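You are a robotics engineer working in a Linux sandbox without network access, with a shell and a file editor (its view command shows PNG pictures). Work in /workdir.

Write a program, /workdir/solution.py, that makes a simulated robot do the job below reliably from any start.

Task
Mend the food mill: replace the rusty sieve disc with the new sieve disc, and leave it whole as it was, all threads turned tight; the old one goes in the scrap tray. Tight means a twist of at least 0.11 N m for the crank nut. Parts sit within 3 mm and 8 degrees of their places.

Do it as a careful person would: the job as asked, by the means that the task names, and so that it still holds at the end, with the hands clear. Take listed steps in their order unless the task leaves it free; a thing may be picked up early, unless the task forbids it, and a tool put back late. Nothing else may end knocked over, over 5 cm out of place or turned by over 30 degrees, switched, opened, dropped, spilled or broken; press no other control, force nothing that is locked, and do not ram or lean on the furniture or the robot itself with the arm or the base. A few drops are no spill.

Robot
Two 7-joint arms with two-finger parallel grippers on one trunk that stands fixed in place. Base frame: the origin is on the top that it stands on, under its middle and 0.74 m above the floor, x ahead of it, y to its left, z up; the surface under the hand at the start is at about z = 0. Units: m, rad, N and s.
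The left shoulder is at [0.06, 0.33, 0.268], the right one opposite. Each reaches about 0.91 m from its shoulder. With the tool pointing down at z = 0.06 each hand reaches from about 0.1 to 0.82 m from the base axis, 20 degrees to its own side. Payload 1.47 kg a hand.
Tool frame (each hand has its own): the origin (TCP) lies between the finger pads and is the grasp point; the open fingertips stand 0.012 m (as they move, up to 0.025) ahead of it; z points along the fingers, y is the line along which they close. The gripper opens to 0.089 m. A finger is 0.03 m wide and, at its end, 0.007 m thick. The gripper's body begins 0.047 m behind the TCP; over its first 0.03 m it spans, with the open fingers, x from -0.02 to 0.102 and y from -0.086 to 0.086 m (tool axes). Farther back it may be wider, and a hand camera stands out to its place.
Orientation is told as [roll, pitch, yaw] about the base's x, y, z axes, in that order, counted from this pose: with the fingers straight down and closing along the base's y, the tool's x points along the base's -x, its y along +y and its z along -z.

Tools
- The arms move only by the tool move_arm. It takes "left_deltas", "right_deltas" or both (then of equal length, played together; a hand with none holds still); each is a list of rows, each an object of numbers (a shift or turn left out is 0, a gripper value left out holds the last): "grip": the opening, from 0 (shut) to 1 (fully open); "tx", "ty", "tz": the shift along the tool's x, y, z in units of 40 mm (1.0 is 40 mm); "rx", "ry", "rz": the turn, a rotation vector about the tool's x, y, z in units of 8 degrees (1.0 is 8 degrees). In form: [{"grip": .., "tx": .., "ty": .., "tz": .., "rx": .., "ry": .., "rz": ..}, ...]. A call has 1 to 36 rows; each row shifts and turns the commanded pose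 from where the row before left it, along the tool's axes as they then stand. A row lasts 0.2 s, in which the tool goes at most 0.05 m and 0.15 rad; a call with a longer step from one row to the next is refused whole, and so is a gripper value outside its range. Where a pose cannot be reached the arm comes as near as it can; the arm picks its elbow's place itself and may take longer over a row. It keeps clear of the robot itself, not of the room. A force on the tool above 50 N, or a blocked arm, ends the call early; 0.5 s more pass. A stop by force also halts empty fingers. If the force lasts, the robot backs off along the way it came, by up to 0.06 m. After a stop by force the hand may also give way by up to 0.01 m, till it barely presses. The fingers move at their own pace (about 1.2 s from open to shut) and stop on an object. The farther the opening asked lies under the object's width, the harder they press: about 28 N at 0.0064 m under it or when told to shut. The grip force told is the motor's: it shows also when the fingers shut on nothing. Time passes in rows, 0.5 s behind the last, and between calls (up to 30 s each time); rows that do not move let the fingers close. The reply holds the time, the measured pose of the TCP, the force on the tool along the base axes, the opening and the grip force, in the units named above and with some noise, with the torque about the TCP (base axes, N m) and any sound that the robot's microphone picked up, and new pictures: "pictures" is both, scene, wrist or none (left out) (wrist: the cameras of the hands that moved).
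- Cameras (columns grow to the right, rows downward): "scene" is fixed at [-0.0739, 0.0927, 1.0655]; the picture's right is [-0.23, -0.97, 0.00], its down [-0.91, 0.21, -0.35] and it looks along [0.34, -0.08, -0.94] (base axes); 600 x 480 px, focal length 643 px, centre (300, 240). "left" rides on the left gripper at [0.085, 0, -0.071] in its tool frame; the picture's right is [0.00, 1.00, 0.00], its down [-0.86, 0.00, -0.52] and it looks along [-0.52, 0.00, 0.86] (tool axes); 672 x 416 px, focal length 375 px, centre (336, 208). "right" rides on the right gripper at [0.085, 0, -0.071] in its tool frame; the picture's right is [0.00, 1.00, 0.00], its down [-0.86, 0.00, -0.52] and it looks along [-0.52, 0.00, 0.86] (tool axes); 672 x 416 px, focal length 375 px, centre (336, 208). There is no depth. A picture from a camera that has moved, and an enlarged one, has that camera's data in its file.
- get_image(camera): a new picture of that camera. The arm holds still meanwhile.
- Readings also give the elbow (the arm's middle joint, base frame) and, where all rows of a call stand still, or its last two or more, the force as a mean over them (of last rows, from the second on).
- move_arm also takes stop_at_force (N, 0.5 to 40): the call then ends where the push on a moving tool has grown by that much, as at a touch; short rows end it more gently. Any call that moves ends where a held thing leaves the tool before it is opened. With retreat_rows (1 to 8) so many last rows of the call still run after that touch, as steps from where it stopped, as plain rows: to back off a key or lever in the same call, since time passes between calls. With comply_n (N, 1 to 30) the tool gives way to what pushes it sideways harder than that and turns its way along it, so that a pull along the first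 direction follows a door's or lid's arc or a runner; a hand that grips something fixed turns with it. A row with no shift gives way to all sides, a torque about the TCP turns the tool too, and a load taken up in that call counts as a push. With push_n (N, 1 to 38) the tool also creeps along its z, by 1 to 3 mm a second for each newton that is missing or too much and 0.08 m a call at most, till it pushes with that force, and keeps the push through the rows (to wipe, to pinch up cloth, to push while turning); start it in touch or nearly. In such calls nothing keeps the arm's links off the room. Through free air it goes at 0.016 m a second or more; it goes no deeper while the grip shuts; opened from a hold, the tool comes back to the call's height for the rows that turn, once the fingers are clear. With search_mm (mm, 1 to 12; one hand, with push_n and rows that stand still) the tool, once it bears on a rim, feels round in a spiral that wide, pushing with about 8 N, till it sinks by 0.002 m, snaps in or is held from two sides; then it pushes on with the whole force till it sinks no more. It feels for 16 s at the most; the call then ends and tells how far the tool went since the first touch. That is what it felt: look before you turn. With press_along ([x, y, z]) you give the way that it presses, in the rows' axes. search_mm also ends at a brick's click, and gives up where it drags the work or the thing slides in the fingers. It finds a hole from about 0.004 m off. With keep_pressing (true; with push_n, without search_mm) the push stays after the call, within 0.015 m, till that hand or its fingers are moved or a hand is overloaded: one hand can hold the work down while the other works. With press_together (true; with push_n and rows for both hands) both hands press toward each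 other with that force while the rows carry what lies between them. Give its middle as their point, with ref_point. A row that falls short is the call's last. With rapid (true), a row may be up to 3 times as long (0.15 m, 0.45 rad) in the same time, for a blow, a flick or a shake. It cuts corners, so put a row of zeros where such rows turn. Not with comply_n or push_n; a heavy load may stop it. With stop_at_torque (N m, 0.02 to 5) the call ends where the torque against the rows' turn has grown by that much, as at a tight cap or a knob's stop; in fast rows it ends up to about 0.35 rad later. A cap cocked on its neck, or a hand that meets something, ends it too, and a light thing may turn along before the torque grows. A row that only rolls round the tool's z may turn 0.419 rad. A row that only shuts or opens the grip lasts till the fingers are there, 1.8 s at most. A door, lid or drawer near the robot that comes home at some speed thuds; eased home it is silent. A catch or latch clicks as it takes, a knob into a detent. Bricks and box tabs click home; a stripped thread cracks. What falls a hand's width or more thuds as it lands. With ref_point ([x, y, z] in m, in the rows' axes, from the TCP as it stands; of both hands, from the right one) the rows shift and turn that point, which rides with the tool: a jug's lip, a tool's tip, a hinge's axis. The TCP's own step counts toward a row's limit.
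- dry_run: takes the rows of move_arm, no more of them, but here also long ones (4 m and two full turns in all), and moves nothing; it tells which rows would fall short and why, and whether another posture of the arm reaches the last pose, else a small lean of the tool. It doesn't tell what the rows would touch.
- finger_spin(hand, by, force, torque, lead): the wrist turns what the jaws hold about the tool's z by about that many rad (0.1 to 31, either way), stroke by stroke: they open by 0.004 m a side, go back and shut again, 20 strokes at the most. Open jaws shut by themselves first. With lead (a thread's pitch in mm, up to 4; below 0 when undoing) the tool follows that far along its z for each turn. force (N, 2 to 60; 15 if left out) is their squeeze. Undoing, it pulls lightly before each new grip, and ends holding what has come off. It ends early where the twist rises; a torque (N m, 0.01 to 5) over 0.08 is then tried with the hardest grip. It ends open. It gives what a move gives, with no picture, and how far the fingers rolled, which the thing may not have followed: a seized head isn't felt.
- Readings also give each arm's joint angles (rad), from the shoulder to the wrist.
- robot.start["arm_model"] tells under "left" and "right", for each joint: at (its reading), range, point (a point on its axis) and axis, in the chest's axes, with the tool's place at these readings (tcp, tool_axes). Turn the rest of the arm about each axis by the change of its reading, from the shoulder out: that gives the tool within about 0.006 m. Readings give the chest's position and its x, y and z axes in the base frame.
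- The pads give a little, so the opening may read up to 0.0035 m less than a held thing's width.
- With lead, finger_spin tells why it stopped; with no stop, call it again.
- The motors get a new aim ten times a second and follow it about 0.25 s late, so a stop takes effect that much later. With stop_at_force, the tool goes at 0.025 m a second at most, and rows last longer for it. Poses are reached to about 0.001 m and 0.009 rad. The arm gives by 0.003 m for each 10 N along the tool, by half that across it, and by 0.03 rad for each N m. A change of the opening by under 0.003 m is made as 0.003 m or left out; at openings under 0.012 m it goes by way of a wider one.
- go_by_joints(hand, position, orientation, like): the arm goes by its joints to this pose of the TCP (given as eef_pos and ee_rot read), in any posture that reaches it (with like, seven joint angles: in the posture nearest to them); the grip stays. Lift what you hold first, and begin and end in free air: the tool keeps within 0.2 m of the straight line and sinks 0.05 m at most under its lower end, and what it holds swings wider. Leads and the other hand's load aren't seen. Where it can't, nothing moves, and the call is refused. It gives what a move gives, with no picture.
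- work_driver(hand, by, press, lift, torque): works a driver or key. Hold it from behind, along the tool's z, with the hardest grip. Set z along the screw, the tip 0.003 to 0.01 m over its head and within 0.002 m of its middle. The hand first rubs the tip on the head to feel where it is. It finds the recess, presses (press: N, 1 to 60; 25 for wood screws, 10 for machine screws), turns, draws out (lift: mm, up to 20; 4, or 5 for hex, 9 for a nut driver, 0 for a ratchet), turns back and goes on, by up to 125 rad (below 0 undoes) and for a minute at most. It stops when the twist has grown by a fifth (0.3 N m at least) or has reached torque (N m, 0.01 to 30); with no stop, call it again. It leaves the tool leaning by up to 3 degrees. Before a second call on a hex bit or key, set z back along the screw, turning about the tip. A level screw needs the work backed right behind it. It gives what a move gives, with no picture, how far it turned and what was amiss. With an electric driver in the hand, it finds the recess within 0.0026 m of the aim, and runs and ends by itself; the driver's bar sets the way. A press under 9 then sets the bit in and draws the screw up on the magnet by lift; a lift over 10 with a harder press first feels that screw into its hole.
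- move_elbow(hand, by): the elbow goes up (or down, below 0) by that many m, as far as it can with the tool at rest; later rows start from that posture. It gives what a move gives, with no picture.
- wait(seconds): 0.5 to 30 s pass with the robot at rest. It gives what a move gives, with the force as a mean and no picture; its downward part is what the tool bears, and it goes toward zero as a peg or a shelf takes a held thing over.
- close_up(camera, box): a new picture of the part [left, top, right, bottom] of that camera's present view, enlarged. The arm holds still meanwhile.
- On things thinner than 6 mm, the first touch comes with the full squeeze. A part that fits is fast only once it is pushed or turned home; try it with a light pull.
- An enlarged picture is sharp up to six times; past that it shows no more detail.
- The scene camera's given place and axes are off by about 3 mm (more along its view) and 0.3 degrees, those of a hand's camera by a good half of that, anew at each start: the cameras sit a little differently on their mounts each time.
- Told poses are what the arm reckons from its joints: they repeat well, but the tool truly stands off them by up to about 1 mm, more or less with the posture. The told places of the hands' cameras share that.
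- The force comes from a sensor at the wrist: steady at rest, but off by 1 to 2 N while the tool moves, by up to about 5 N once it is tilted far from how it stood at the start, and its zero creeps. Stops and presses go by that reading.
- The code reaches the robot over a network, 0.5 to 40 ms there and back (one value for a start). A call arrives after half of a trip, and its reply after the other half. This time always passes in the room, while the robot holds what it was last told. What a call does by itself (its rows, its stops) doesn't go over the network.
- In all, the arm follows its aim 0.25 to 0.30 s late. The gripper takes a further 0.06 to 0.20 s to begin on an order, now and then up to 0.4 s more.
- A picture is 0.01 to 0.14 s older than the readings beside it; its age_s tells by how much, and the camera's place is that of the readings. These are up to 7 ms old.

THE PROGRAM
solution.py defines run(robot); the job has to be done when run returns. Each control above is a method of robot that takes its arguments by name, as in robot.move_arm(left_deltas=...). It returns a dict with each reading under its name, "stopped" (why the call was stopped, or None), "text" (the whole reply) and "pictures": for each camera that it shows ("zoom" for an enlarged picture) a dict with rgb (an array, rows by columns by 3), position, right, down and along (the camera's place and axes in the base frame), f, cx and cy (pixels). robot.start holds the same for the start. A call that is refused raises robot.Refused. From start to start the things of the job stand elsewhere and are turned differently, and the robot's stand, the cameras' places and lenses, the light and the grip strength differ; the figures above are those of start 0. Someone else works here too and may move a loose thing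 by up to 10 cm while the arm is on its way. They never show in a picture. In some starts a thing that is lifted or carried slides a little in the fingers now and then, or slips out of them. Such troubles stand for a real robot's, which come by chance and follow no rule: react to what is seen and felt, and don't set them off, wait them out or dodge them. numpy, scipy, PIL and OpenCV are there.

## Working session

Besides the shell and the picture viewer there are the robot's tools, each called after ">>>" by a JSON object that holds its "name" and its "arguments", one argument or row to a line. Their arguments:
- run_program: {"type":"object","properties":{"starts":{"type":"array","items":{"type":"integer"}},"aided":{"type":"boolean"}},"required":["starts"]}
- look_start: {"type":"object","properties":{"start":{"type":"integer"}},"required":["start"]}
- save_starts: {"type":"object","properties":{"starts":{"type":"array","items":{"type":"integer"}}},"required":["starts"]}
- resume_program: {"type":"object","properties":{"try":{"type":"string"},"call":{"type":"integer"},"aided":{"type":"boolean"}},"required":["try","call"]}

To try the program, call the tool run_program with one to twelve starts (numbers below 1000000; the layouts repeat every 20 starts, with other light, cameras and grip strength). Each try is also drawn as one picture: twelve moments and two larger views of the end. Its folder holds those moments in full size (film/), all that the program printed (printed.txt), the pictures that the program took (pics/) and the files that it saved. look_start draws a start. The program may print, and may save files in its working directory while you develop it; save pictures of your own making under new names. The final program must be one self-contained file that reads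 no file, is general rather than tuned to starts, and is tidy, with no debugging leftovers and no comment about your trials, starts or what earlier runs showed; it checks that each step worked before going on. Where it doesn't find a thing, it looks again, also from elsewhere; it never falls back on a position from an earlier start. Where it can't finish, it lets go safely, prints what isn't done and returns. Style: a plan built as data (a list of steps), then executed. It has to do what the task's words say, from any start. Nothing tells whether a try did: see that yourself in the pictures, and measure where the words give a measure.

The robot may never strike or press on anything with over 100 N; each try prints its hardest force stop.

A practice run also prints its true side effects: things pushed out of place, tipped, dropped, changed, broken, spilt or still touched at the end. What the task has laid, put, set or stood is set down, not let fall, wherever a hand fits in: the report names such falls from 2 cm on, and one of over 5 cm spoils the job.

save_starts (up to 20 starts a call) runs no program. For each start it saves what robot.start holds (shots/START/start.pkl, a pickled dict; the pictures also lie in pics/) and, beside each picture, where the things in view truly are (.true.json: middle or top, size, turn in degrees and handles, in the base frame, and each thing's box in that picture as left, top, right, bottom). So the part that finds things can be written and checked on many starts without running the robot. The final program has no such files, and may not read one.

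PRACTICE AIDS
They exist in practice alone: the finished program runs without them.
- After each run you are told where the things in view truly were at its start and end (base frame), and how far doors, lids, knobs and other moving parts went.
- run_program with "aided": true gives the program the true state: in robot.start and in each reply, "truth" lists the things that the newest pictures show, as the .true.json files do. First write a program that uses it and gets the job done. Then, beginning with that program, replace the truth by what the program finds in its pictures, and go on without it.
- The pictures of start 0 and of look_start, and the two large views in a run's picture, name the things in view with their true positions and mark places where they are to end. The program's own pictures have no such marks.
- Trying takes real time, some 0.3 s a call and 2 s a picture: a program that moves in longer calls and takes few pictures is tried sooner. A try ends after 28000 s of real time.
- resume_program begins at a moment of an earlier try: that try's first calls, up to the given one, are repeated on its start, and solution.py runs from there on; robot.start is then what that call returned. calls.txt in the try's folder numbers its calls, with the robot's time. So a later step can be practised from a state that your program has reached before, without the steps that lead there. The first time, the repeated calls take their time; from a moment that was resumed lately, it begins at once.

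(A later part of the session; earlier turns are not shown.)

View /workdir/a.png

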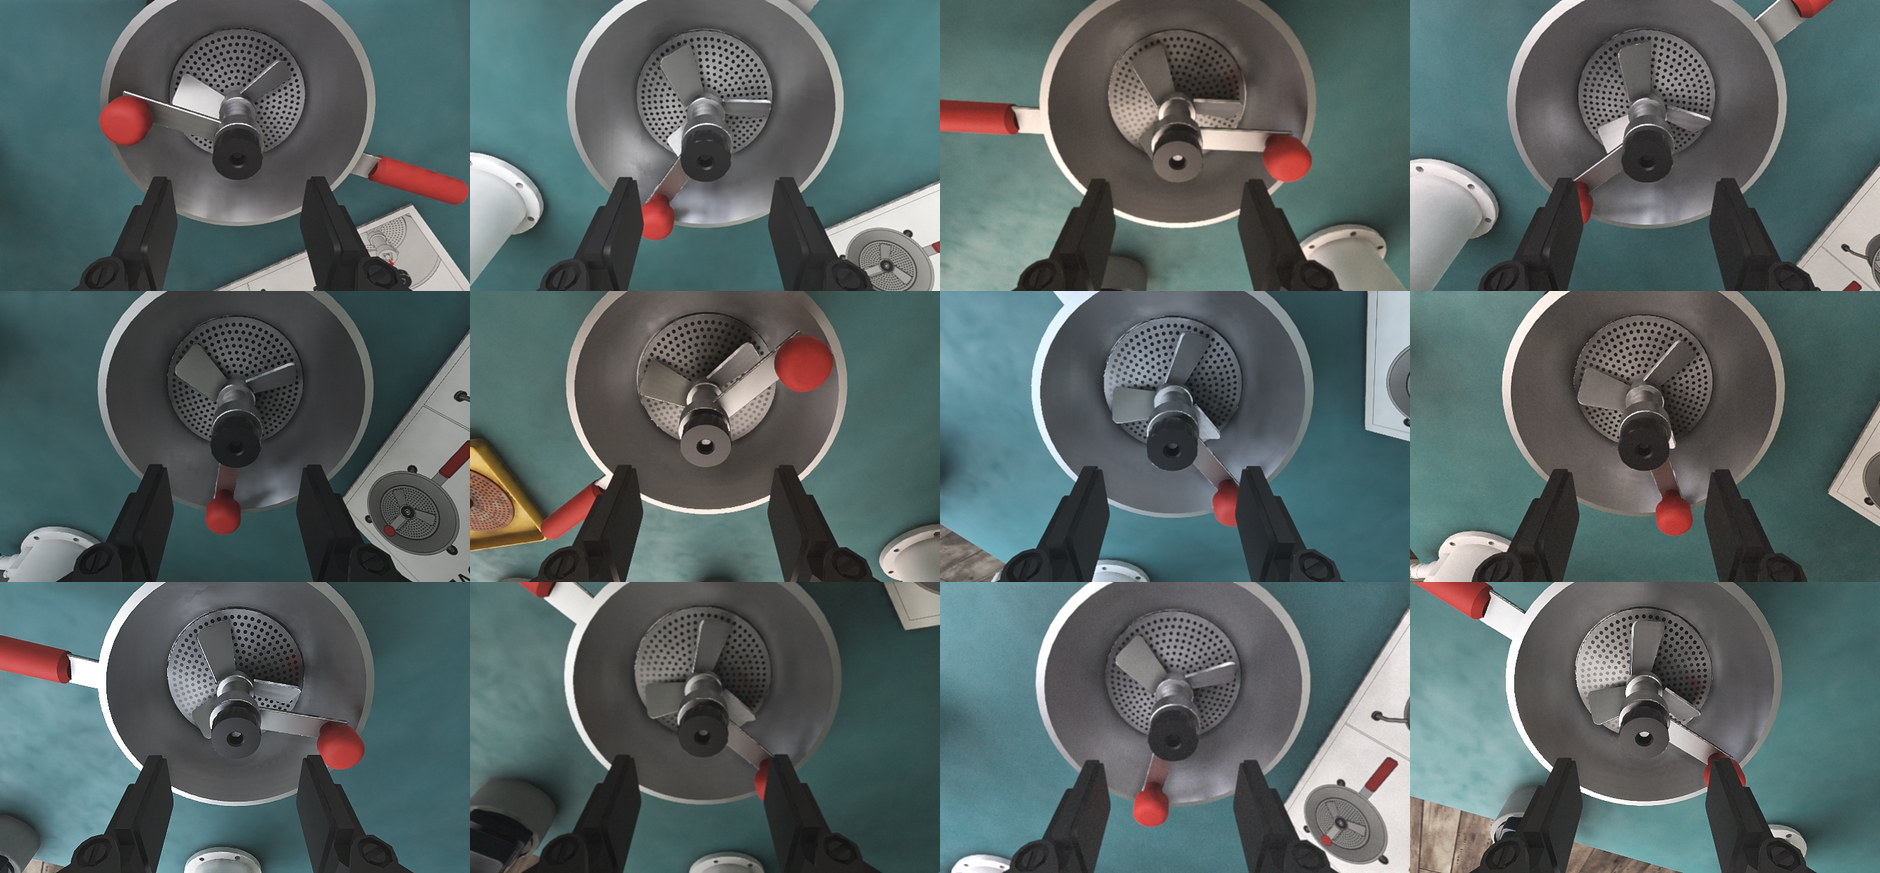

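```bash
cd /workdir && cat src/f_hand.py src/g_table.py
```

```text
# ---------------------------------------------------------------- the arms

TO_TOOL = np.array([-1.0, 1.0, -1.0])       # from a hand's axes to its tool's
STILL = {'tx': 0.0}
FULL_OPENING = 0.0888
EMPTY_OPENING = 0.0105                      # fingers that shut farther have lost their part, even if they hold the post
LIGHT_PULL = 3.5                            # more than any part weighs, and less than the mill
WRIST_LIMIT = 2.75
BODY_Z, WRIST_Z = 0.047, 0.247              # where the gripper's body begins, and the wrist's middle, over the TCP
CLEAR_Z = 0.145                             # above the mill and all that lies on the table
TALL, HAND_RADIUS = 0.27, 0.135             # how high an unknown thing may be, and how far the gripper's body stands out
LOOK_DOWN = 0.45                            # the pitch at which the camera looks about straight down


class PartLost(Trouble):
    """A part has left the fingers, or has to be let go."""

    def __init__(self, part, pose, why):
        super().__init__(f'the {part.name} {why}')
        self.part, self.pose = part, pose


class OutOfReach(Trouble):
    """The arm fell short of a pose."""


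class Link:
    """The robot, with its newest readings."""

    def __init__(self, robot):
        self.robot, self.readings = robot, dict(robot.start)

    def call(self, control, **arguments):
        try:
            reply = getattr(self.robot, control)(**arguments)
        except self.robot.Refused as refusal:
            raise Trouble(f'{control} was refused: {refusal}') from refusal
        self.readings.update(reply)
        log_call(self, control, arguments, reply)  #D
        return reply


def row_between(a, b):
    shift = TO_TOOL * (a.R.T @ (b.p - a.p)) / 0.04
    turn = TO_TOOL * Rotation.from_matrix(a.R.T @ b.R).as_rotvec() / np.radians(8)
    return dict(zip(('tx', 'ty', 'tz', 'rx', 'ry', 'rz'), map(float, np.r_[shift, turn])))


def roll_rows(angle, rate, lead=0.0):
    """Rows that turn about the fingers' axis, anticlockwise from above, and rise by lead for each turn."""
    count = int(np.ceil(abs(angle) / rate))
    return [{'rz': float(-angle / count / np.radians(8)), 'tz': float(-lead * angle / count / (2 * np.pi) / 0.04)} for _ in range(count)]


def lift_row(by):
    return {'tz': -by / 0.04}


def grip_row(opening):
    return {'grip': float(min(1.0, opening / FULL_OPENING))}


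@cache
def hull(opening):
    """Points that fill the fingers and cover the gripper's body and the wrist, in the hand's frame."""
    wrist = [ring(radius, z, 24) for radius, z in ((0.05, 0.13), (0.076, 0.2), (0.11, 0.215), (0.126, 0.25))]
    boxes = finger_boxes(opening) + [((-0.102, -0.086, z), (0.02, 0.086, z)) for z in (BODY_Z, 0.08)]
    return np.vstack([lattice(*box, 0.007) for box in boxes] + wrist)


@cache
def swept_hull(opening, width):
    """Like hull, for a hand that comes down and shuts its fingers to that width."""
    return np.vstack([hull(opening) + by * UP for by in (0, 0.03, 0.06)] + [lattice(*box, 0.005) for box in finger_boxes(width)[::4]])


def fits_round(points, hold):
    """Whether the fingers can come down round these points (hand's frame) and shut for this hold."""
    x, y, z = points[:, 0], np.abs(points[:, 1]), points[:, 2]
    in_the_way = (x > -0.102) & (x < 0.02) & (y < 0.086) & (z > BODY_Z - 0.003)
    for low, high in finger_boxes(hold.opening)[:4]:
        in_the_way |= (np.abs(x) < high[0]) & (y > hold.width / 2 + 0.002) & (y < high[1]) & (z > low[2])
    return not in_the_way.any()


class Hand:
    """One arm. Its roll is the hand's yaw counted from the line out of its base; the wrist allows 0 to 2 pi."""

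    def __init__(self, link, name, table):
        self.link, self.name, self.table = link, name, table
        self.side = 1 if name == 'left' else -1
        self.base = np.array([0.06, 0.33 * self.side, 0.0])
        self.mount, self.palette = None, None       # of its camera
        self.part, self.hold = None, None           # what it holds, with that part's pose in its frame
        self.idle_force = 0.0                       # the upward force that it read before it last gripped
        self.gripped_width = 0.0                    # and the opening after that
        self.idle_twists = []                       # what it read with open fingers between its strokes
        self.tried = []                             # poses that are not worth a second try

    def reading(self, name):
        return self.link.readings[f'{self.name}_{name}']

    @property
    def pose(self):
        return Pose(np.array(self.reading('eef_pos')), Rotation.from_euler('xyz', self.reading('ee_rot')).as_matrix())

    @property
    def opening(self):
        return self.reading('opening')

    @property
    def wrist(self):
        return self.reading('joint angles')[6]

    @property
    def twist(self):
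        """The torque about the upright, less the sensor's zero, which creeps."""
        return self.reading('wrist_torque')[2] - np.mean(self.idle_twists[-5:] or 0.0)

    def bearing(self, point):
        return float(np.arctan2(point[1] - self.base[1], point[0] - self.base[0]))

    def yaw_for(self, point, roll):
        return self.bearing(point) + self.side * roll

    def yaw_with_wrist(self, point, wrist):
        """The hand's yaw over the point with its wrist at that angle, in the arm's present posture."""
        return self.pose.yaw + self.bearing(point) - self.bearing(self.pose.p) + self.side * (wrist - self.wrist)

    def roll_for(self, point, yaw):
        return (self.side * (yaw - self.bearing(point))) % (2 * np.pi)

    @property
    def easy_roll(self):
        return float(np.clip(self.wrist + np.pi, 0.9, 5.4))

    def over(self, point, z, roll, pitch=0.0):
        return Pose.at(at_height(point, z), self.yaw_for(point, roll), pitch)

    def room_to_turn(self, direction):
        """How far the wrist can still turn anticlockwise (direction 1) or clockwise (-1)."""
        return WRIST_LIMIT - self.side * direction * self.wrist

    def strain(self, pose):
        """How awkward the pose is for the arm; from 1 on it is hardly in reach."""
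        roll, wrist = self.roll_for(pose.p, pose.yaw), pose.backed(WRIST_Z).p
        span = np.linalg.norm(wrist - self.base - 0.268 * UP)
        return (0.02 * abs(roll - self.easy_roll) + max(0.0, abs(roll - np.pi) - 2.45)
                + 10 * max(0.0, 0.22 - span, span - 0.66) + 30 * max(0.0, 0.16 - self.past_trunk(wrist)))

    def past_trunk(self, places):
        """How near to the trunk's axis the line from the arm's base to these places comes."""
        offsets = (places - self.base) * (1, 1, 0)
        share = np.clip(-(offsets @ self.base) / ((offsets ** 2).sum(axis=-1) + 1e-9), 0, 1)
        return np.linalg.norm(self.base + offsets * share[..., None], axis=-1)

    def discomfort(self, places):
        """How far places on the table lie outside the ring that is easy to reach, behind the trunk or by the other arm."""
        reach, from_other = (np.linalg.norm((places - self.base * (1, way, 0))[..., :2], axis=-1) for way in (1, -1))
        excesses = 0.28 - reach, reach - 0.58, 0.2 - self.past_trunk(places), 0.18 - places[..., 0], 0.36 - from_other
        return sum(np.maximum(0, excess) for excess in excesses)

    def give_up(self, why):
        part, self.part = self.part, None
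        return PartLost(part, self.pose @ self.hold, why)

    def play(self, rows, **options):
        """Plays the rows; tells whether a stop that the options ask for ended them."""
        for first in range(0, len(rows), 36):
            stopped = self.link.call('move_arm', **{f'{self.name}_deltas': rows[first:first + 36]}, **options)['stopped']
            if self.part and ('left the tool' in (stopped or '') or self.opening < min(EMPTY_OPENING, self.gripped_width - 0.005)):
                raise self.give_up('slipped out of the fingers')
            if stopped and options and 'asked' in stopped:
                return True
            if stopped:
                raise Trouble(stopped)
        return False

    def path(self, a, b, step, most=np.inf):
        """Poses from a to b, the wrist's way round and wide of the arm's own base."""
        sweep, turn = wrap(self.bearing(b.p) - self.bearing(a.p)), wrap(b.yaw - a.yaw)
        if min(a.p[2], b.p[2]) > CLEAR_Z + 0.02:
            turn = min(turn + np.array([-2, 0, 2]) * np.pi,
                       key=lambda t: max(abs(self.wrist + self.side * (t - sweep)), 2.9) + 0.01 * abs(t))

        def place(share):
            point = a.p + share * (b.p - a.p)
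            least = min(0.27, (1 - share) * apart(a.p, self.base) + share * apart(b.p, self.base))
            return point + heading(self.bearing(point)) * max(0.0, least - apart(point, self.base))

        length = 20 * np.linalg.norm(np.diff([place(share) for share in np.linspace(0, 1, 21)], axis=0), axis=1).max()
        count = int(np.clip(np.ceil(max(length / step, (abs(turn) + np.linalg.norm(b.lean - a.lean)) / 0.14)), 1, most))
        return [Pose(place(share), turned((a.yaw + share * turn) * UP) @ turned(a.lean + share * (b.lean - a.lean)))
                for share in np.arange(1, count + 1) / count]

    def rows_through(self, poses):
        return [row_between(a, b) for a, b in zip([self.pose] + poses, poses)]

    def is_at(self, target):
        return np.linalg.norm(self.pose.p - target.p) < 0.008 and self.pose.angle_to(target) < 0.08

    def go(self, target, step=0.035, opening=None):
        """Goes to the pose and comes to rest there."""
        rows = self.rows_through(self.path(self.pose, target, step))
        if opening is not None:
            rows[0].update(grip_row(opening))
        self.play(rows + [STILL] * 3)
        if not self.is_at(target):
            self.tried.append(target)
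            raise OutOfReach(f'the {self.name} hand fell short of {target.p.round(3)}')

    def settle(self, target, tolerance):
        for _ in range(5):
            if apart(self.pose.p, target.p) < tolerance and self.pose.angle_to(target) < 0.012:
                return
            self.go(target)

    def feel(self, target, force, slowly=0.01, crawl=0.002):
        """Goes to the pose, at a crawl over the last stretch; tells whether it met a push before."""
        here = self.pose
        way = np.linalg.norm(target.p - here.p)
        near = Pose(target.p + (here.p - target.p) * slowly / way, target.R) if way > slowly else here
        poses = ([] if near is here else self.path(here, near, 0.005)) + self.path(near, target, crawl)
        return self.play(self.rows_through(poses), stop_at_force=force)

    def slide(self, target, force, slowly=0.01):
        """Feels on through a passing drag; tells whether it got there."""
        for _ in range(4):
            before = self.pose.p
            if not self.feel(target, force, slowly):
                return True
            note('drag', self.pose.p, target.p, self.reading('force'), self.opening)  #D
            if np.linalg.norm(self.pose.p - before) < 0.002:
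                break
        return False

    def lowest(self, R):
        """How far under the TCP the lowest point of the hand or of its part lies, in this attitude."""
        points = np.vstack([hull(0.04)] + ([self.hold.apply(self.part.shape.cloud)] if self.part else []))
        return float(-(points @ R[2]).min())

    def clear(self, pose):
        """The pose, raised if need be until the hand and its part pass over everything."""
        return Pose(at_height(pose.p, max(pose.p[2], CLEAR_Z + self.lowest(pose.R))), pose.R)

    def rise(self, by_feel=False):
        """Up to the clear height. A hand that leans first draws back along its fingers, and ends upright."""
        if self.pose.tilt > 0.2 and self.pose.p[2] < 0.11:
            self.slide(self.pose.backed(0.06), LIGHT_PULL, slowly=0.001)
        up = self.clear(self.pose)
        with suppress(OutOfReach):
            if up.p[2] > self.pose.p[2] + 0.006:
                if not by_feel:
                    self.go(up, step=0.02)
                elif not any(self.slide(up, LIGHT_PULL, slowly=0.001) for _ in range(2)):
                    raise self.give_up('is caught') if self.part else Trouble(f'the {self.name} hand is caught')
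        if up.tilt > 0.5:
            upright = self.clear(Pose.at(up.p, up.yaw))
            with suppress(OutOfReach):
                self.go(upright)
            self.arrive(upright)

    def route(self, target):
        """Poses at the clear height from here to over the target, with the hand upright on the way."""
        if apart(self.pose.p, target.p) < 0.02 and self.pose.angle_to(target) < 0.3:
            return []
        first, last = self.clear(self.pose), self.clear(target)
        ending = ([self.clear(Pose.at(last.p, last.yaw))] if last.tilt > 0.5 else []) + [last]
        return [first] + self.detour(first, ending[0]) + ending

    def detour(self, a, b):
        """Poses between a and b that draw the hand up and in from what may be tall; none if the straight way is free."""
        room = self.table.headroom()
        if min(a.p[2], b.p[2]) > TALL + 0.05 or room(np.linspace(a.p, b.p, 20)).min() > HAND_RADIUS:
            return []
        rays = np.array([heading(angle) for angle in np.linspace(self.bearing(a.p), self.bearing(b.p), 20)])
        reach = max(np.arange(0.7, 0.27, -0.02), key=lambda reach: min(HAND_RADIUS, room(self.base + reach * rays).min()))
        high = [Pose(at_height(pose.p, max(pose.p[2], TALL - BODY_Z + 0.01)), pose.R) for pose in (a, b)]
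        drawn = [Pose(pose.p - max(0.0, apart(pose.p, self.base) - reach) * ray, pose.R) for pose, ray in zip(high, rays[[0, -1]])]
        stops = [a, high[0], *drawn, high[1], b]
        return [pose for before, pose in zip(stops, stops[1:-1]) if np.linalg.norm(pose.p - before.p) > 0.01 or pose.angle_to(before) > 0.1]

    def reaches(self, *targets):
        """Whether a dry run gets to the first pose and on through the others, be it with some straying on the way."""
        if any(apart(pose.p, targets[0].p) < 0.03 and pose.angle_to(targets[0]) < 0.25 for pose in self.tried):
            return False
        stops = [self.pose] + self.route(targets[0]) + list(targets)
        legs = [self.path(a, b, 0.08, most=6) for a, b in zip(stops, stops[1:])]
        reply = self.link.call('dry_run', **{f'{self.name}_deltas': self.rows_through(list(chain(*legs)))})
        short = re.search(r'fall short: row (?:\d+, )*(\d+)', reply['text'])
        return not short or int(short[1]) < sum(map(len, legs[:-len(targets)]))

    def travel(self, target, opening=None):
        """Goes to the pose over whatever is in the way."""
        if self.route(target):
            self.rise()
        stops = self.route(target)[1:]
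        for stop in stops:
            if stop.p[2] < TALL and self.table.headroom()(stop.p) < 0.1 and self.feel(stop, 8, slowly=0.001):
                self.tried.append(target)
                raise Trouble(f'the {self.name} hand met something on its way')
            with suppress(OutOfReach):
                self.go(stop, opening=opening)
        if stops:
            self.arrive(stops[-1])
            self.raise_elbow()
        if stops and stops[-1].p[2] == target.p[2]:
            return
        if not stops and opening is not None:
            self.play([grip_row(opening)])
        if target.p[2] < min(self.pose.p[2] - 0.01, self.clear(target).p[2]) and self.feel(target, 6, slowly=0.001):
            self.tried.append(target)
            raise Trouble(f'the {self.name} hand met something on its way down')
        self.go(target, step=0.02)

    def arrive(self, target):
        """Where the arm has fallen short of a pose in free air, goes there by way of its natural posture high over the table."""
        if self.is_at(target):
            return
        with suppress(OutOfReach):
            self.go(self.clear(self.pose.raised(-0.1)).raised(0.1))
        high = Pose(at_height(target.p, max(target.p[2], self.pose.p[2])), target.R)
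        like = [-self.side * self.bearing(target.p), -0.5, 0.0, 2.4, 0.0, 1.3, self.roll_for(target.p, target.yaw) - np.pi]
        try:
            self.link.call('go_by_joints', hand=self.name, position=high.p.tolist(), like=[float(angle) for angle in like],
                           orientation=Rotation.from_matrix(high.R).as_euler('xyz').tolist())
        except Trouble as trouble:
            raise OutOfReach(str(trouble)) from trouble
        self.go(target)

    def raise_elbow(self):
        """An elbow that has sunk aside uses up the wrist's range."""
        if self.pose.tilt < 0.2 and abs(wrap(self.wrist + np.pi - self.roll_for(self.pose.p, self.pose.yaw))) > 0.55:
            self.link.call('move_elbow', hand=self.name, by=0.3)

    def rest(self):
        place = self.base + 0.32 * heading(self.side) + 0.36 * UP
        if np.linalg.norm(self.pose.p - place) > 0.03:
            self.travel(self.over(place, place[2], self.easy_roll))

    def shut_on(self, part, width):
        self.idle_force = self.reading('force')[2]
        self.play([grip_row(0.0)])
        self.gripped_width = self.opening
        if abs(self.opening - width) > 0.0032:
            raise Trouble(f'the fingers shut to {self.opening} m, not on the {part.name}')

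    def let_go(self):
        self.part = None
        self.play([grip_row(max(self.opening + 0.016, 0.038 if self.opening > 0.01 else 0.0))])

    def regrip(self, height, direction):
        """Opens a little, winds the wrist back for a stroke in that direction and shuts again at that height."""
        self.play([grip_row(self.gripped_width + 0.01)] + roll_rows(-direction * self.room_to_turn(-direction), 0.41) + [STILL] * 2)
        self.idle_twists.append(self.reading('wrist_torque')[2])
        note('idle twist', self.idle_twists[-1])  #D
        self.play([lift_row(height - self.pose.p[2]), STILL, grip_row(0.0)])
        if abs(self.opening - self.gripped_width) > 0.004:
            raise Trouble(f'the {self.name} hand lost its grip')

    def tug(self):
        """Pulls a millimetre at a time and reads the force at rest; tells whether what it holds is fast."""
        for count in range(1, 7):
            self.play([lift_row(0.001)] + [STILL] * 3)
            note('tug', self.pose.p[2], self.reading('force'), self.idle_force)  #D
            if self.reading('force')[2] < self.idle_force - 2.5:
                self.play([lift_row(-0.001 * count)])
                return True
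        return False


# ---------------------------------------------------------------- free room on the table

class Table:
    """A map of the places where the bare table, or a thing that is known, has been seen."""
    CELL = 0.01

    def __init__(self):
        self.grid = np.stack(np.meshgrid(np.arange(-0.1, 0.9, self.CELL), np.arange(-0.9, 0.9, self.CELL), [0]), -1)[:, :, 0]
        self.known = np.zeros(self.grid.shape[:2], bool)

    def distance(self, point):
        return np.linalg.norm(self.grid[..., :2] - point[:2], axis=-1)

    def take_in(self, view):
        self.known |= view.shows_table(self.grid) & (self.distance(view.camera.p) < 1.5 * view.camera.p[2])

    def explain(self, circles):
        for centre, radius in circles:
            self.known |= self.distance(centre) < radius + 0.025

    def without_gaps(self, width=0.03):
        size = round(width / self.CELL)
        return cv2.morphologyEx(self.known.astype(np.uint8), cv2.MORPH_CLOSE, np.ones((size, size), np.uint8))

    def lookup(self, image):
        return lambda points: sample(image, *np.moveaxis((points - self.grid[0, 0])[..., :2] / self.CELL, -1, 0))

    def ground(self):
        """A function that tells of points whether a part could lie there."""
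        return self.lookup(self.without_gaps(0.13) * np.all([self.distance(foot) > 0.085 for foot in ROBOT_FEET], axis=0))

    def headroom(self):
        """A function that gives, for points, the distance to the nearest large unknown place but the robot's own stand."""
        known = self.without_gaps(0.07) | (self.grid[..., 0] < 0.16)
        return self.lookup(cv2.distanceTransform(known, cv2.DIST_L2, 5) * self.CELL)

    def room(self, circles):
        """A function that gives, for points, the distance to the nearest circle or unknown place."""
        room = cv2.distanceTransform(self.without_gaps(), cv2.DIST_L2, 5) * self.CELL
        for centre, radius in circles:
            room = np.minimum(room, self.distance(centre) - radius).astype(np.float32)
        return self.lookup(room)


class Relief:
    """The tops and bottoms of the known things, with ever wider margins. What is unknown may be tall."""
    CELL = 0.002
    MARGINS, COSTS = (0.0, 0.004, 0.012, 0.03), np.array([1.0, 0.05, 0.02, 0.005])

    def __init__(self, table, points):
        self.corner = table.grid[0, 0]
        unknown = cv2.resize(table.without_gaps(), None, fx=table.CELL / self.CELL, fy=table.CELL / self.CELL) == 0
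        columns, rows = np.clip(np.round(self.cells(points)).astype(int).T, 0, np.array(unknown.shape)[::-1, None] - 1)
        self.tops, self.bottoms = [], []
        for way, layers in ((1, self.tops), (-1, self.bottoms)):
            ends = np.full(unknown.shape, -1, np.float32)
            np.maximum.at(ends, (rows, columns), way * points[:, 2])
            ends = cv2.morphologyEx(ends, cv2.MORPH_CLOSE, np.ones((3, 3), np.uint8))
            for margin in self.MARGINS:
                size = 2 * round(margin / self.CELL) + 1
                layer = np.where(unknown & (margin > 0), np.float32(TALL), ends)
                layers.append(way * (cv2.dilate(layer, cv2.getStructuringElement(cv2.MORPH_ELLIPSE, (size, size))) + np.float32(margin)))
        self.tops, self.bottoms = np.dstack(self.tops), np.dstack(self.bottoms) - np.float32(0.007)

    def cells(self, points):
        return (points - self.corner)[:, :2] / self.CELL

    def crowding(self, points):
        """The cost of a body that fills these points; infinite if it would run into something."""
        if points[:, 2].min() < -0.0005:
            return np.inf
        tops, bottoms = (sample(layers, *self.cells(points).T, nearest=True) for layers in (self.tops, self.bottoms))
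        counts = np.count_nonzero((bottoms < points[:, 2:]) & (points[:, 2:] < tops), axis=0)
        return float(self.COSTS @ np.sqrt(counts)) if counts[0] <= 8 else np.inf
```

```bash
cd /workdir && cat src/h_scene.py
```

```text
# ---------------------------------------------------------------- knowing what is where

VIEWPOINTS = [((0.38, 0.30), 0.5), ((0.33, 0.22), 1.4), ((0.38, 0.5), 2.6)]     # place, mirrored for the right hand, and roll
MORE_VIEWPOINTS = [((0.36, 0.02), 0.9), ((0.26, 0.1), 4.4)]
SEARCH_PLACES = [(0.3, 0.0), (0.32, -0.35), (0.32, 0.35), (0.6, -0.3), (0.6, 0.3), (0.25, -0.62), (0.25, 0.62)]


def stands(pose):
    """Whether a thing stands upright on the table or on the tray's floor."""
    return pose.tilt < 0.12 and pose.p[2] < TRAY_FLOOR + 0.003


class Scene:
    """What is known of the things, and the ways of looking that keep it up to date."""

    def __init__(self, robot):
        link, self.table = Link(robot), Table()
        self.left, self.right = Hand(link, 'left', self.table), Hand(link, 'right', self.table)
        self.working = None     # the hand in use; the other one rests
        self.mill = None        # its pose, with the origin on the table
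        self.seats = {part: Pose(part.seat_z * UP) for part in (OLD_DISC, *STACK)}
        self.fitted = {}        # the parts on the post; their poses, like the seats, in the mill's frame
        self.lying = {}         # the poses of the loose things
        self.lost = {}          # the last known poses of the things that have to be looked for
        self.shunned = []       # places where something unknown lies

    def pose_of(self, thing):
        return self.mill @ self.fitted[thing] if thing in self.fitted else self.lying[thing]

    def middle_of(self, thing):
        return self.pose_of(thing).apply(thing.shape.middle)

    def neighbours(self, part, gap):
        """The other loose things that come within gap of the part's middle, nearest first."""
        gaps = {other: apart(self.middle_of(other), self.middle_of(part)) - other.radius for other in self.lying if other is not part}
        return sorted((other for other in gaps if gaps[other] < gap), key=gaps.get)

    def forget(self, thing):
        self.fitted.pop(thing, None)
        self.lying.pop(thing, None)

    def lose(self, thing, pose):
        self.forget(thing)
        self.lost[thing] = pose

    def put(self, thing, pose):
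        """Notes where a thing is: on the post, standing, or however it has come to lie."""
        self.forget(thing)
        self.lost.pop(thing, None)
        if apart(pose.p, self.mill.p) < 0.004 and pose.tilt < 0.45 and pose.p[2] > 0.02:
            self.fitted[thing] = self.mill.inverse() @ (pose if pose.tilt > 0.12 else Pose.at(pose.p, pose.yaw))
        elif stands(pose):
            self.lying[thing] = Pose.at(at_height(pose.p, TRAY_FLOOR * self.over_tray(pose.p)), pose.yaw)
        else:
            self.lying[thing] = pose

    def over_tray(self, point, margin=0.0):
        return TRAY in self.lying and bool(np.abs(self.lying[TRAY].inverse().apply(point)[:2]).max() < 0.078 - margin)

    def over_mill(self, point):
        return apart(point, self.mill.p) < RIM_RADIUS + 0.01

    def in_the_way(self, hand, but=None):
        """The shapes, with their poses, that may hide something from this hand's camera."""
        shapes = [(part.shape, self.pose_of(part)) for part in self.fitted if part is not but]
        return shapes + [(RIM, self.mill)] + ([(hand.part.shape, hand.pose @ hand.hold)] if hand.part else [])

    def footprints(self, tall_only=False):
        circles = [(self.mill.p, RIM_RADIUS if tall_only else 0.11)]
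        circles += [(self.mill.apply([-x, 0, 0]), 0.015) for x in (0.11, 0.14, 0.17, 0.195)]
        circles += [(place, 0.02) for place in self.shunned if not tall_only]
        return circles + [(self.middle_of(thing), thing.radius) for thing in self.lying if thing is PADDLE or not tall_only]

    def relief(self, but=None):
        """What may be in the way; of a part on the post, only the loose things."""
        self.table.explain(self.footprints())
        things = self.lying if but in self.fitted else (*self.fitted, *self.lying)
        clouds = [self.pose_of(thing).apply(thing.shape.cloud) for thing in things if thing is not but]
        return Relief(self.table, np.vstack(clouds + [self.mill.apply(MILL_CLOUD)] * (but not in self.fitted)))

    # -------- looking

    def look(self, hand):
        picture = hand.link.call('get_image', camera=hand.name)['pictures'][hand.name]
        view = View(picture, hand.pose, hand.opening, hand.mount or Pose(), hand.palette)
        hand.palette = view.palette
        if not hand.part:
            self.table.take_in(view)
        log_view(self, hand, view)  #D
        return view

    def view_from(self, hand, pose):
        """A view from that pose, or from as near to it as the arm gets."""
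        with suppress(OutOfReach):
            hand.travel(pose, opening=None if hand.part else FULL_OPENING)
        return self.look(hand)

    def overviews(self, hand, viewpoints):
        return (self.view_from(hand, hand.over((x, y * hand.side), 0.42, roll, LOOK_DOWN)) for (x, y), roll in viewpoints)

    def views_round(self, hand, place, z):
        """Three views of the place, from different sides."""
        point = hand.base + np.clip(apart(place, hand.base), 0.26, 0.58) * heading(hand.bearing(place))
        rolls = (1.3, 3.1, 4.9) if hand.easy_roll < np.pi else (4.9, 3.1, 1.3)
        return (self.view_from(hand, hand.over(point, z, roll, 0.15 if z < 0.3 else 0.35)) for roll in rolls)

    def survey(self):
        views, middle = [], np.array([0.32, 0.0, 0.0])
        for viewpoints in (VIEWPOINTS, MORE_VIEWPOINTS):
            for hand in (self.left, self.right):
                self.use(hand, calibrated=False)
                views += self.overviews(hand, viewpoints)
            centre = find_rim(views, middle, 0.4)
            yaw = None if centre is None else find_handle(views, centre)
            found = {thing: max((find_standing(view, thing, middle, 0.6) for view in views), key=lambda fit: fit[0])[1]
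                     for thing in (TRAY, NEW_DISC)}
            if yaw is not None and all(found.values()):
                self.mill, self.lying = Pose.at(centre, yaw), found
                self.table.explain(self.footprints())
                return
        raise Trouble('the mill, the tray and the new disc are not all to be seen')

    def use(self, hand, calibrated=True):
        """Gets the other hand out of the way."""
        (self.left if hand is self.right else self.right).rest()
        self.working = hand
        if calibrated and hand.mount is None:
            self.calibrate(hand)

    def calibrate(self, hand):
        """Looks at the mill's rim from all sides, to learn how the camera sits on the hand."""
        views = []
        for roll, z in ((0.8, 0.24), (2.35, 0.175), (3.9, 0.22), (5.45, 0.175)):
            hand.travel(hand.over(self.mill.p, z, roll), opening=0.05)
            views.append(self.look(hand))
            if self.track_mill(hand, views[-1]) > 0.015:
                raise Trouble('the mill has moved')
        mount, centre = calibrate(views, self.mill.p)
        note('mount', hand.name, mount.p * 1e3, np.degrees(mount.lean), [round(quality([view], RIM, Pose(centre)), 2) for view in views])  #D
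        yaw = find_handle(views, centre)
        if yaw is None or min(quality([view], RIM, Pose(centre)) for view in views) < 0.6:
            raise Trouble('the views of the mill do not agree')
        hand.mount, self.mill = mount, Pose.at(centre, yaw)
        return views

    def study_mill(self):
        """Notes how the crank and the paddle stand, to put them back the same way."""
        hand = self.right
        self.use(hand, calibrated=False)
        views = self.calibrate(hand)
        self.fitted = {part: self.seats[part] for part in (OLD_DISC, NUT)}
        guesses = [self.mill @ Pose.at(CRANK.seat_z * UP, yaw) for yaw in yaws_of(CRANK, 0.08)]
        score, crank = locate(views, CRANK.shape, guesses, (0.002, 0.002, 0), FLAT, self.in_the_way(hand))
        note('crank', score, crank.p, np.degrees(crank.yaw))  #D
        if score < 0.36:
            raise Trouble('the crank is not to be seen on the mill')
        self.fitted[CRANK] = self.seats[CRANK] = Pose.at(CRANK.seat_z * UP, crank.yaw - self.mill.yaw)
        seats = [Pose.at(PADDLE.seat_z * UP, self.seats[CRANK].yaw + k * np.pi / 2) for k in range(4)]
        note('paddle', [round(quality(views, PADDLE.shape, self.mill @ seat, self.in_the_way(hand)), 2) for seat in seats])  #D
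        self.seats[PADDLE] = max(seats, key=lambda seat: quality(views, PADDLE.shape, self.mill @ seat, self.in_the_way(hand)))
        self.fitted[PADDLE] = self.seats[PADDLE]

    def track_mill(self, hand, view):
        """Brings the mill's pose up to date, with more views if need be; tells by how much its place changed."""
        before = self.mill.p
        centre = find_rim([view], before, 0.014, self.in_the_way(hand), depth=0.0 if hand.mount else 0.008)
        if centre is not None:
            yaw = find_handle([view], centre, self.in_the_way(hand))
            self.mill = Pose.at(centre, self.mill.yaw if yaw is None else yaw)
            compare('food mill bowl', self.mill)  #D
            return apart(centre, before)
        for view in chain(self.views_round(hand, before, 0.32), self.overviews(hand, VIEWPOINTS + MORE_VIEWPOINTS)):
            centre = find_rim([view], before, 0.25, self.in_the_way(hand)[-1:])
            yaw = None if centre is None else find_handle([view], centre, self.in_the_way(hand)[-1:])
            if yaw is not None:
                self.mill = Pose.at(centre, yaw)
                return np.inf
        raise Trouble('the mill is not to be seen')

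    def track(self, hand, view, thing):
        """Brings the pose of a standing or fitted thing up to date; tells by how much it changed."""
        if thing in self.fitted:
            return self.track_mill(hand, view)
        before = self.lying[thing]
        _, pose = find_standing(view, thing, before.p, 0.16, self.in_the_way(hand), before)
        if pose is None:
            self.lose(thing, before)
            self.seek(thing)
            return np.inf
        compare(thing.name, pose)  #D
        self.lying[thing] = pose if thing.period else Pose(pose.p, before.R)
        return apart(pose.p, before.p) + (0.03 * abs(wrap(pose.yaw - before.yaw, thing.period)) if thing.period else 0)

    def seek(self, thing):
        """Looks for a lost thing: closely where it was last, and then all over the table, until it is sure."""
        last, best = self.lost[thing], (0, None)
        for place, z in [(last.p, 0.24), (last.p, 0.42)] + [(at_height(place, 0.0), 0.42) for place in SEARCH_PLACES]:
            spare, pose = self.look_for(thing, place, z, last)
            for _ in range(3):
                if pose is not None and thing is not TRAY and (z > 0.3 or apart(pose.p, place) > 0.05):
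                    place, z = pose.p, 0.24
                    spare, pose = self.look_for(thing, place, z, pose)
            best = max(best, (spare, pose), key=lambda fit: fit[0])
            if spare > 0.1:
                break
        if best[1] is None:
            raise Trouble(f'the {thing.name} is not to be seen')
        compare(thing.name, best[1])  #D
        self.put(thing, best[1])

    def look_for(self, thing, place, z, guess):
        hand = min((self.left, self.right), key=lambda hand: hand.discomfort(place) + 0.05 * (hand is not self.working) - bool(hand.part))
        self.use(hand)
        outward = (place - self.mill.p) * (1, 1, 0)
        under_rim = 0.03 < np.linalg.norm(outward) < 0.16 and place[2] < 0.06 and not in_bowl(place - self.mill.p, 0.0)
        views = list(self.views_round(hand, self.mill.p + 0.17 * outward / np.linalg.norm(outward) if under_rim else place, z))
        if apart(place, self.mill.p) < 0.1:
            self.track_mill(hand, views[-1])
        return self.make_out(hand, views, thing, place, z, guess)

    def make_out(self, hand, views, thing, place, z, guess):
        for part in (CRANK, PADDLE):        # a knock may have turned them
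            if part in self.fitted and apart(place, self.mill.p) < 0.3:
                pose = find_near(views, part, self.pose_of(part), self.in_the_way(hand, but=part), loose=part is CRANK)
                if pose:
                    self.fitted[part] = Pose(self.fitted[part].p, self.mill.R.T @ pose.R)
        others = self.in_the_way(hand) + [(other.shape, pose) for other, pose in self.lying.items()]
        if thing is TRAY:
            return max((find_standing(view, thing, place, z, others) for view in views), key=lambda fit: fit[0])
        views = [view.kept_to(self.table.ground(), self.mill) for view in views]
        return find_fallen(views, thing, place, z, self.mill, others, self.table.headroom(), [guess, self.mill @ self.seats[thing]])

    def see_in_place(self, hand, view, part, loose=False):
        """Checks that the part is close to where it should be, and notes where exactly."""
        others = self.in_the_way(hand, but=part)
        pose = find_near([view], part, self.pose_of(part), others, loose)
        if pose is None and part in self.lying:     # one edge may rest on something
            pose = find_near([view], part, self.pose_of(part), others, loose=True)
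        if pose is None:
            self.lose(part, self.pose_of(part))
            raise Trouble(f'the {part.name} is not where it was expected')
        compare(part.name, pose)  #D
        if part in self.fitted:
            self.fitted[part] = self.mill.inverse() @ pose
        else:
            self.lying[part] = pose
        if part is CRANK and part in self.fitted:       # the paddle turns with it
            self.fitted[PADDLE] = Pose.at(PADDLE.seat_z * UP, self.fitted[CRANK].yaw + self.seats[PADDLE].yaw - self.seats[CRANK].yaw)
        return pose

    def see_hold(self, hand, view):
        """Notes how the part sits in the fingers; tells whether it could be seen."""
        hold = find_held(view, hand.part, hand.hold)
        hand.hold = hold or hand.hold
        compare(hand.part.name, hold and hand.pose @ hold)  #D
        return hold is not None
```

```bash
cd /workdir && cat src/i_handling.py
```

```text
# ---------------------------------------------------------------- taking parts and putting them down

PALM_Z = 0.072          # the TCP's height where the palm touches the post
HOLD_DOWN, EASE_OFF = lift_row(-0.0012), lift_row(0.0012)   # a push on the nut keeps the mill from turning along


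class Handling(Scene):
    """Takes parts from wherever they are, and sets them down."""

    def __init__(self, robot):
        super().__init__(robot)
        self.free_turn = 0.0    # how far the nut can surely be turned before it bears

    # -------- choosing

    @staticmethod
    def first_in_reach(hand, options, limit):
        """Of the options (cost, poses to go through, choice), the cheapest choice that the arm can carry out."""
        failed = []
        for cost, poses, choice in sorted(options, key=lambda option: option[0]):
            if cost > limit or len(failed) > 24:
                break
            if all(poses[0].angle_to(pose) > 0.16 or apart(poses[0].p, pose.p) > 0.07 for pose in failed):
                if hand.reaches(*poses):
                    note('chosen', hand.name, cost, len(options), len(failed), poses[-1].p, np.degrees(poses[-1].lean), hand.roll_for(poses[-1].p, poses[-1].yaw))  #D
                    return choice
                failed.append(poses[0])
        note('none', hand.name, len(options), len(failed), min([option[0] for option in options], default=0))  #D
        return None

    def poised(self, grasp):
        """The pose from which the hand comes at a part, along its fingers."""
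        return grasp.backed(max(0.055, (0.175 if self.over_mill(grasp.p) else 0.095) - grasp.p[2]))

    def ways_to_take(self, hand, part, holds):
        pose, seat, relief = self.pose_of(part), self.mill @ self.seats[part], self.relief(but=part)
        all_clear = part in self.fitted and not self.neighbours(part, 0.05)
        for hold in holds:
            grasp = hold.grasp(pose)
            if grasp.tilt > 1.15 or part in self.fitted and hold.pose.tilt > 0.01:
                continue
            cost = hold.cost + hand.strain(grasp) + 10 * max(0.0, -hold.pose.apply(part.shape.middle)[0]) * (part is CRANK)
            if part.period and part.is_held_true(hold.pose):
                cost += max(0.0, abs(hand.roll_for(seat.p, seat.yaw - hold.pose.yaw) - np.pi) - 2.2)
            for extra, variant in ((0.0, hold), (0.6, replace(hold, spread=0.009))):
                if not all_clear:
                    extra += relief.crowding(grasp.apply(swept_hull(variant.opening, hold.width)))
                if extra < np.inf and (part in self.fitted or fits_round(hold.pose.apply(part.shape.cloud), variant)):
                    yield cost + extra, (self.poised(grasp), grasp), variant
                    break

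    def choose_hold(self, part, may_uncover):
        """The hand to take the part with, and its hold: if possible one that the part can be fitted with."""
        hands = (self.left, self.right) if part is OLD_DISC else (self.right, self.left)
        for askew in (False, True):
            for hand in hands:
                if apart(self.pose_of(part).p, hand.base) < 0.8:
                    self.use(hand)
                    options = list(self.ways_to_take(hand, part, part.all_holds if askew else part.true_holds))
                    hold = self.first_in_reach(hand, options, 9 if askew else 1.5)
                    if hold:
                        return hand, hold
        if may_uncover and part in self.lying and self.uncover(part):
            return self.choose_hold(part, may_uncover)
        self.left.tried, self.right.tried = [], []
        if part in self.lying:
            self.lose(part, self.lying[part])
        raise Trouble(f'there is no way to take the {part.name}')

    def uncover(self, part):
        """Lays aside what keeps the fingers from a fallen part, which may come along with it; tells whether there was such a thing."""
        covers = [other for other in self.neighbours(part, part.radius + 0.03) if other is not TRAY]
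        if in_bowl(self.middle_of(part) - self.mill.p, 0.0):
            covers += sorted(self.fitted, key=lambda other: -other.seat_z)
        if covers:
            hand = self.fetch(covers[0], may_uncover=False)
            self.lose(part, self.lying[part])
            self.park(hand)
            self.seek(part)
        return bool(covers)

    def spot_for(self, hand):
        """A free place for the held part: near the mill, in easy reach, and away from all that is tall or unknown."""
        spots = self.table.grid.reshape(-1, 3)
        way = self.mill.p + np.linspace(0.2, 1.0, 6)[:, None, None] * (spots - self.mill.p)
        room, headroom = self.table.room(self.footprints())(spots), self.table.headroom()(way)
        hand_room = self.table.room(self.footprints(tall_only=True) + [(foot, 0.1) for foot in ROBOT_FEET])(spots)
        lacks = [(12, hand.part.radius + 0.05 - room), (5, 0.13 - hand_room), (0.7 if hand.hold.tilt < 0.5 else 4, 0.2 - hand_room),
                 (2, HAND_RADIUS + 0.1 - headroom[-1]), (3, HAND_RADIUS + 0.01 - headroom.min(axis=0))]
        cost = np.linalg.norm(spots - self.mill.p, axis=1) + 5 * hand.discomfort(spots)
        cost += sum(weight * np.maximum(0, lack) for weight, lack in lacks)
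        log_map(self, spots[cost.argmin()], cost.min())  #D
        return spots[cost.argmin()]

    def placing(self, hand, spot):
        """The hand's pose that sets its part on the spot, as nearly upright as the hand can lean."""
        hold, shape, relief = hand.hold, hand.part.shape, self.relief()
        righting = np.cross(hold.R[:, 2], UP)
        righting *= hold.tilt / max(np.linalg.norm(righting), 1e-9)
        cloud, body, options = hold.apply(shape.cloud), hull(round(hand.opening + 0.016, 3)), []
        for angle in np.arange(hold.tilt, -1e-6, -0.08):
            lean = turned(righting * angle / max(hold.tilt, 1e-9))
            under_part, under_hand = -(cloud @ lean[2]).min(), -(body @ lean[2]).min()
            fall = max(0.0, under_hand - under_part)
            if fall > 0.01 or angle > 1.15:
                continue
            for roll in np.arange(0.6, 5.75, 0.15):
                R = turned(hand.yaw_for(spot, roll) * UP) @ lean
                pose = Pose(at_height(spot - R @ hold.apply(shape.middle), spot[2] + under_part + fall), R)
                cost = 2 * (hold.tilt - angle) + 20 * fall + hand.strain(pose) + relief.crowding(pose.apply(body))
                options.append((cost, (pose.raised(0.09), pose), pose))
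        pose = self.first_in_reach(hand, options, 9)
        if pose is None:
            raise Trouble(f'there is no way to set the {hand.part.name} down at {spot.round(2)}')
        return pose

    # -------- taking a part

    def fetch(self, part, may_uncover=True):
        """Gets the part into a hand, from the mill or from where it lies; gives that hand."""
        for _ in range(5):
            hand, hold = self.choose_hold(part, may_uncover)
            grip = self.grip_by_sight if part in self.fitted or stands(self.lying[part]) else self.grip_by_feel
            pose = grip(hand, part, hold)
            if pose is not None:
                break
        else:
            raise Trouble(f'the {part.name} does not stay in its place')
        if part is NUT and part in self.fitted:
            self.unscrew(hand)
            pose = hand.pose @ hold.pose
        hand.part, hand.hold = part, hand.pose.inverse() @ pose
        hand.hold.p[1] = hold.pose.p[1]
        self.forget(part)
        hand.rise(by_feel=pose.p[2] > 0.002)
        return hand

    def grip_by_sight(self, hand, part, hold):
        """Comes down round the part, centres the fingers on it and shuts them; gives its pose, or None if it has moved."""
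        hand.travel(self.poised(hold.grasp(self.pose_of(part))), opening=hold.opening)
        view = self.look(hand)
        if self.track(hand, view, part) > 0.012:
            return None
        if part is CRANK and part in self.fitted:
            self.see_in_place(hand, view, part, loose=True)
        grasp = hold.grasp(self.pose_of(part))
        hand.settle(self.poised(grasp), 0.001)
        on_palm = part in self.fitted and grasp.p[2] < PALM_Z
        if hand.feel(grasp, 3, slowly=0.014 if on_palm else 0.004) and not (on_palm and hand.pose.p[2] < PALM_Z + 0.002):
            hand.tried.append(self.poised(grasp))
            raise Trouble(f'the hand met something on its way down to the {part.name}')
        hand.play([STILL])
        pose = self.see_in_place(hand, self.look(hand), part, loose=part is CRANK and part in self.fitted)
        off = (hand.pose.inverse() @ hold.grasp(pose)).p * (1, 1, 0)
        if np.linalg.norm(off) > 0.0012:
            hand.go(Pose(hand.pose.apply(off), hand.pose.R))
        hand.shut_on(part, hold.width)
        return pose

    def grip_by_feel(self, hand, part, hold):
        """Takes a part that lies askew. A touch may shift it, so it counts as lost until it is held."""
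        pose = self.lying[part]
        grasp = hold.grasp(pose)
        self.lose(part, pose)
        hand.tried.append(self.poised(grasp))
        hand.travel(self.poised(grasp), opening=hold.opening)
        hand.settle(self.poised(grasp), 0.001)
        if not hand.slide(grasp, 3, slowly=0.016):
            note('touched', np.linalg.norm(hand.pose.p - grasp.p), hand.reading('force'))  #D
            if np.linalg.norm(hand.pose.p - grasp.p) > 0.005:
                raise Trouble(f'the hand met something on its way to the {part.name}')
            hand.play([lift_row(0.002)])
        if hold.slant:      # it comes into line only as it is lifted
            hand.play([grip_row(0.0)] + hand.rows_through(hand.path(hand.pose, hand.pose.backed(0.02).raised(0.07), 0.006)))
        hand.shut_on(part, hold.width)
        del self.lost[part]
        return hand.pose @ hold.pose if hold.slant else pose

    def nut_turned(self, angle):
        self.fitted[NUT] = Pose(max(NUT.seat_z, self.fitted[NUT].p[2] + PITCH * angle / (2 * np.pi)) * UP)
        self.free_turn = max(0.0, self.free_turn + angle)

    def regrip_nut(self, hand, direction):
        hand.regrip(self.fitted[NUT].p[2] - NUT.true_holds[0].pose.p[2] + 0.0006, direction)

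    def unscrew(self, hand):
        """Turns the gripped nut stroke by stroke, until a light pull shows it to be off its thread."""
        self.nut_turned(0.0)
        at_tip = self.fitted[NUT].p[2] > POST_TOP - 0.005
        if at_tip and not hand.tug():
            return
        if hand.room_to_turn(1) < 2.5:
            self.regrip_nut(hand, 1)
        if at_tip:      # a nut that has only just caught its thread leaves it under a pull
            hand.play([EASE_OFF] + roll_rows(1.4, 0.06, PITCH), stop_at_torque=0.08)
            if not hand.tug():
                return
        else:
            hand.play([HOLD_DOWN] + roll_rows(1.4, 0.06, PITCH) + [EASE_OFF])
        note('loosened', hand.pose.p, hand.reading('force'), hand.twist)  #D
        for _ in range(16):
            angle = hand.room_to_turn(1)
            hand.play(roll_rows(angle, 0.41, PITCH) + [STILL])
            note('undo', self.free_turn, hand.pose.p, hand.reading('force'), hand.opening, hand.wrist)  #D
            if not hand.tug():
                return
            hand.play(roll_rows(-0.4, 0.41, PITCH))     # so that it is not let go on the very end of its thread
            self.nut_turned(angle - 0.4)
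            self.regrip_nut(hand, 1)
        raise Trouble('the nut does not come off')

    # -------- putting a part down

    def set_down(self, hand, spot, hold_seen):
        """Lowers the held part by feel until it bears, lets go and looks how it has come to rest."""
        part, target = hand.part, self.placing(hand, spot)
        if hand.pose.angle_to(target) > 0.5 or apart(hand.pose.p, target.p) > 0.07:
            hand.travel(target.raised(0.09))
        hand.go(Pose(at_height(target.p, hand.pose.p[2]), target.R))
        bears = hand.feel(target.raised(-0.025), 3, slowly=0.035, crawl=0.0025)
        note('contact', bears, hand.pose.p[2] - target.p[2], np.degrees((hand.pose @ hand.hold).tilt))  #D
        if hold_seen and (not bears or hand.pose.p[2] > target.p[2] + 0.016):
            raise Trouble(f'the {part.name} did not come to stand')
        pose = Pose(at_height(hand.pose.p, target.p[2]), hand.pose.R) @ hand.hold
        hand.let_go()
        self.lose(part, pose)
        hand.go(hand.pose.backed(0.07), step=0.02)
        if hold_seen and pose.tilt < 0.12 and target.tilt < 0.35:
            self.put(part, Pose.at(at_height(pose.p, 0.0), pose.yaw))
            self.track(hand, self.look(hand), part)
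        else:
            self.seek(part)

    def park(self, hand):
        """Sets the held part down on a free place."""
        part, spot = hand.part, self.spot_for(hand)
        self.shunned.append(spot)       # until it has proved good
        hand.travel(self.placing(hand, spot).raised(0.09))
        view = self.look(hand)
        hold_seen = self.see_hold(hand, view) and not self.lost       # a lost part may hang on the held one
        ground = spot + np.vstack([ring(share * (part.radius + 0.015), 0.0, 24) for share in (0.3, 0.55, 0.8, 1.0)])
        held = hand.pose @ hand.hold
        ground = ground[view.open_to(ground, [(part.shape, Pose(held.p + shift, held.R)) for shift in ring(0.005, 0.0, 6)])]
        note('ground', len(ground), view.shows_table(ground).sum())  #D
        if hold_seen and np.count_nonzero(~view.shows_table(ground)) > 12:
            raise Trouble('something lies on the chosen place')
        self.set_down(hand, spot, hold_seen)
        self.shunned.pop()

    def is_scrapped(self, part):
        return part is OLD_DISC and part in self.lying and self.over_tray(self.lying[part].p, 0.054) and self.middle_of(part)[2] < 0.025

    def lay_aside(self, part):
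        """Gets the part to stand upright on the open table; one that has fallen over may take several rounds."""
        for _ in range(6):
            if self.is_scrapped(part) or part in self.lying and stands(self.lying[part]) and not self.neighbours(part, 0.0):
                return
            self.park(self.fetch(part))
        raise Trouble(f'the {part.name} does not come to stand upright')
```

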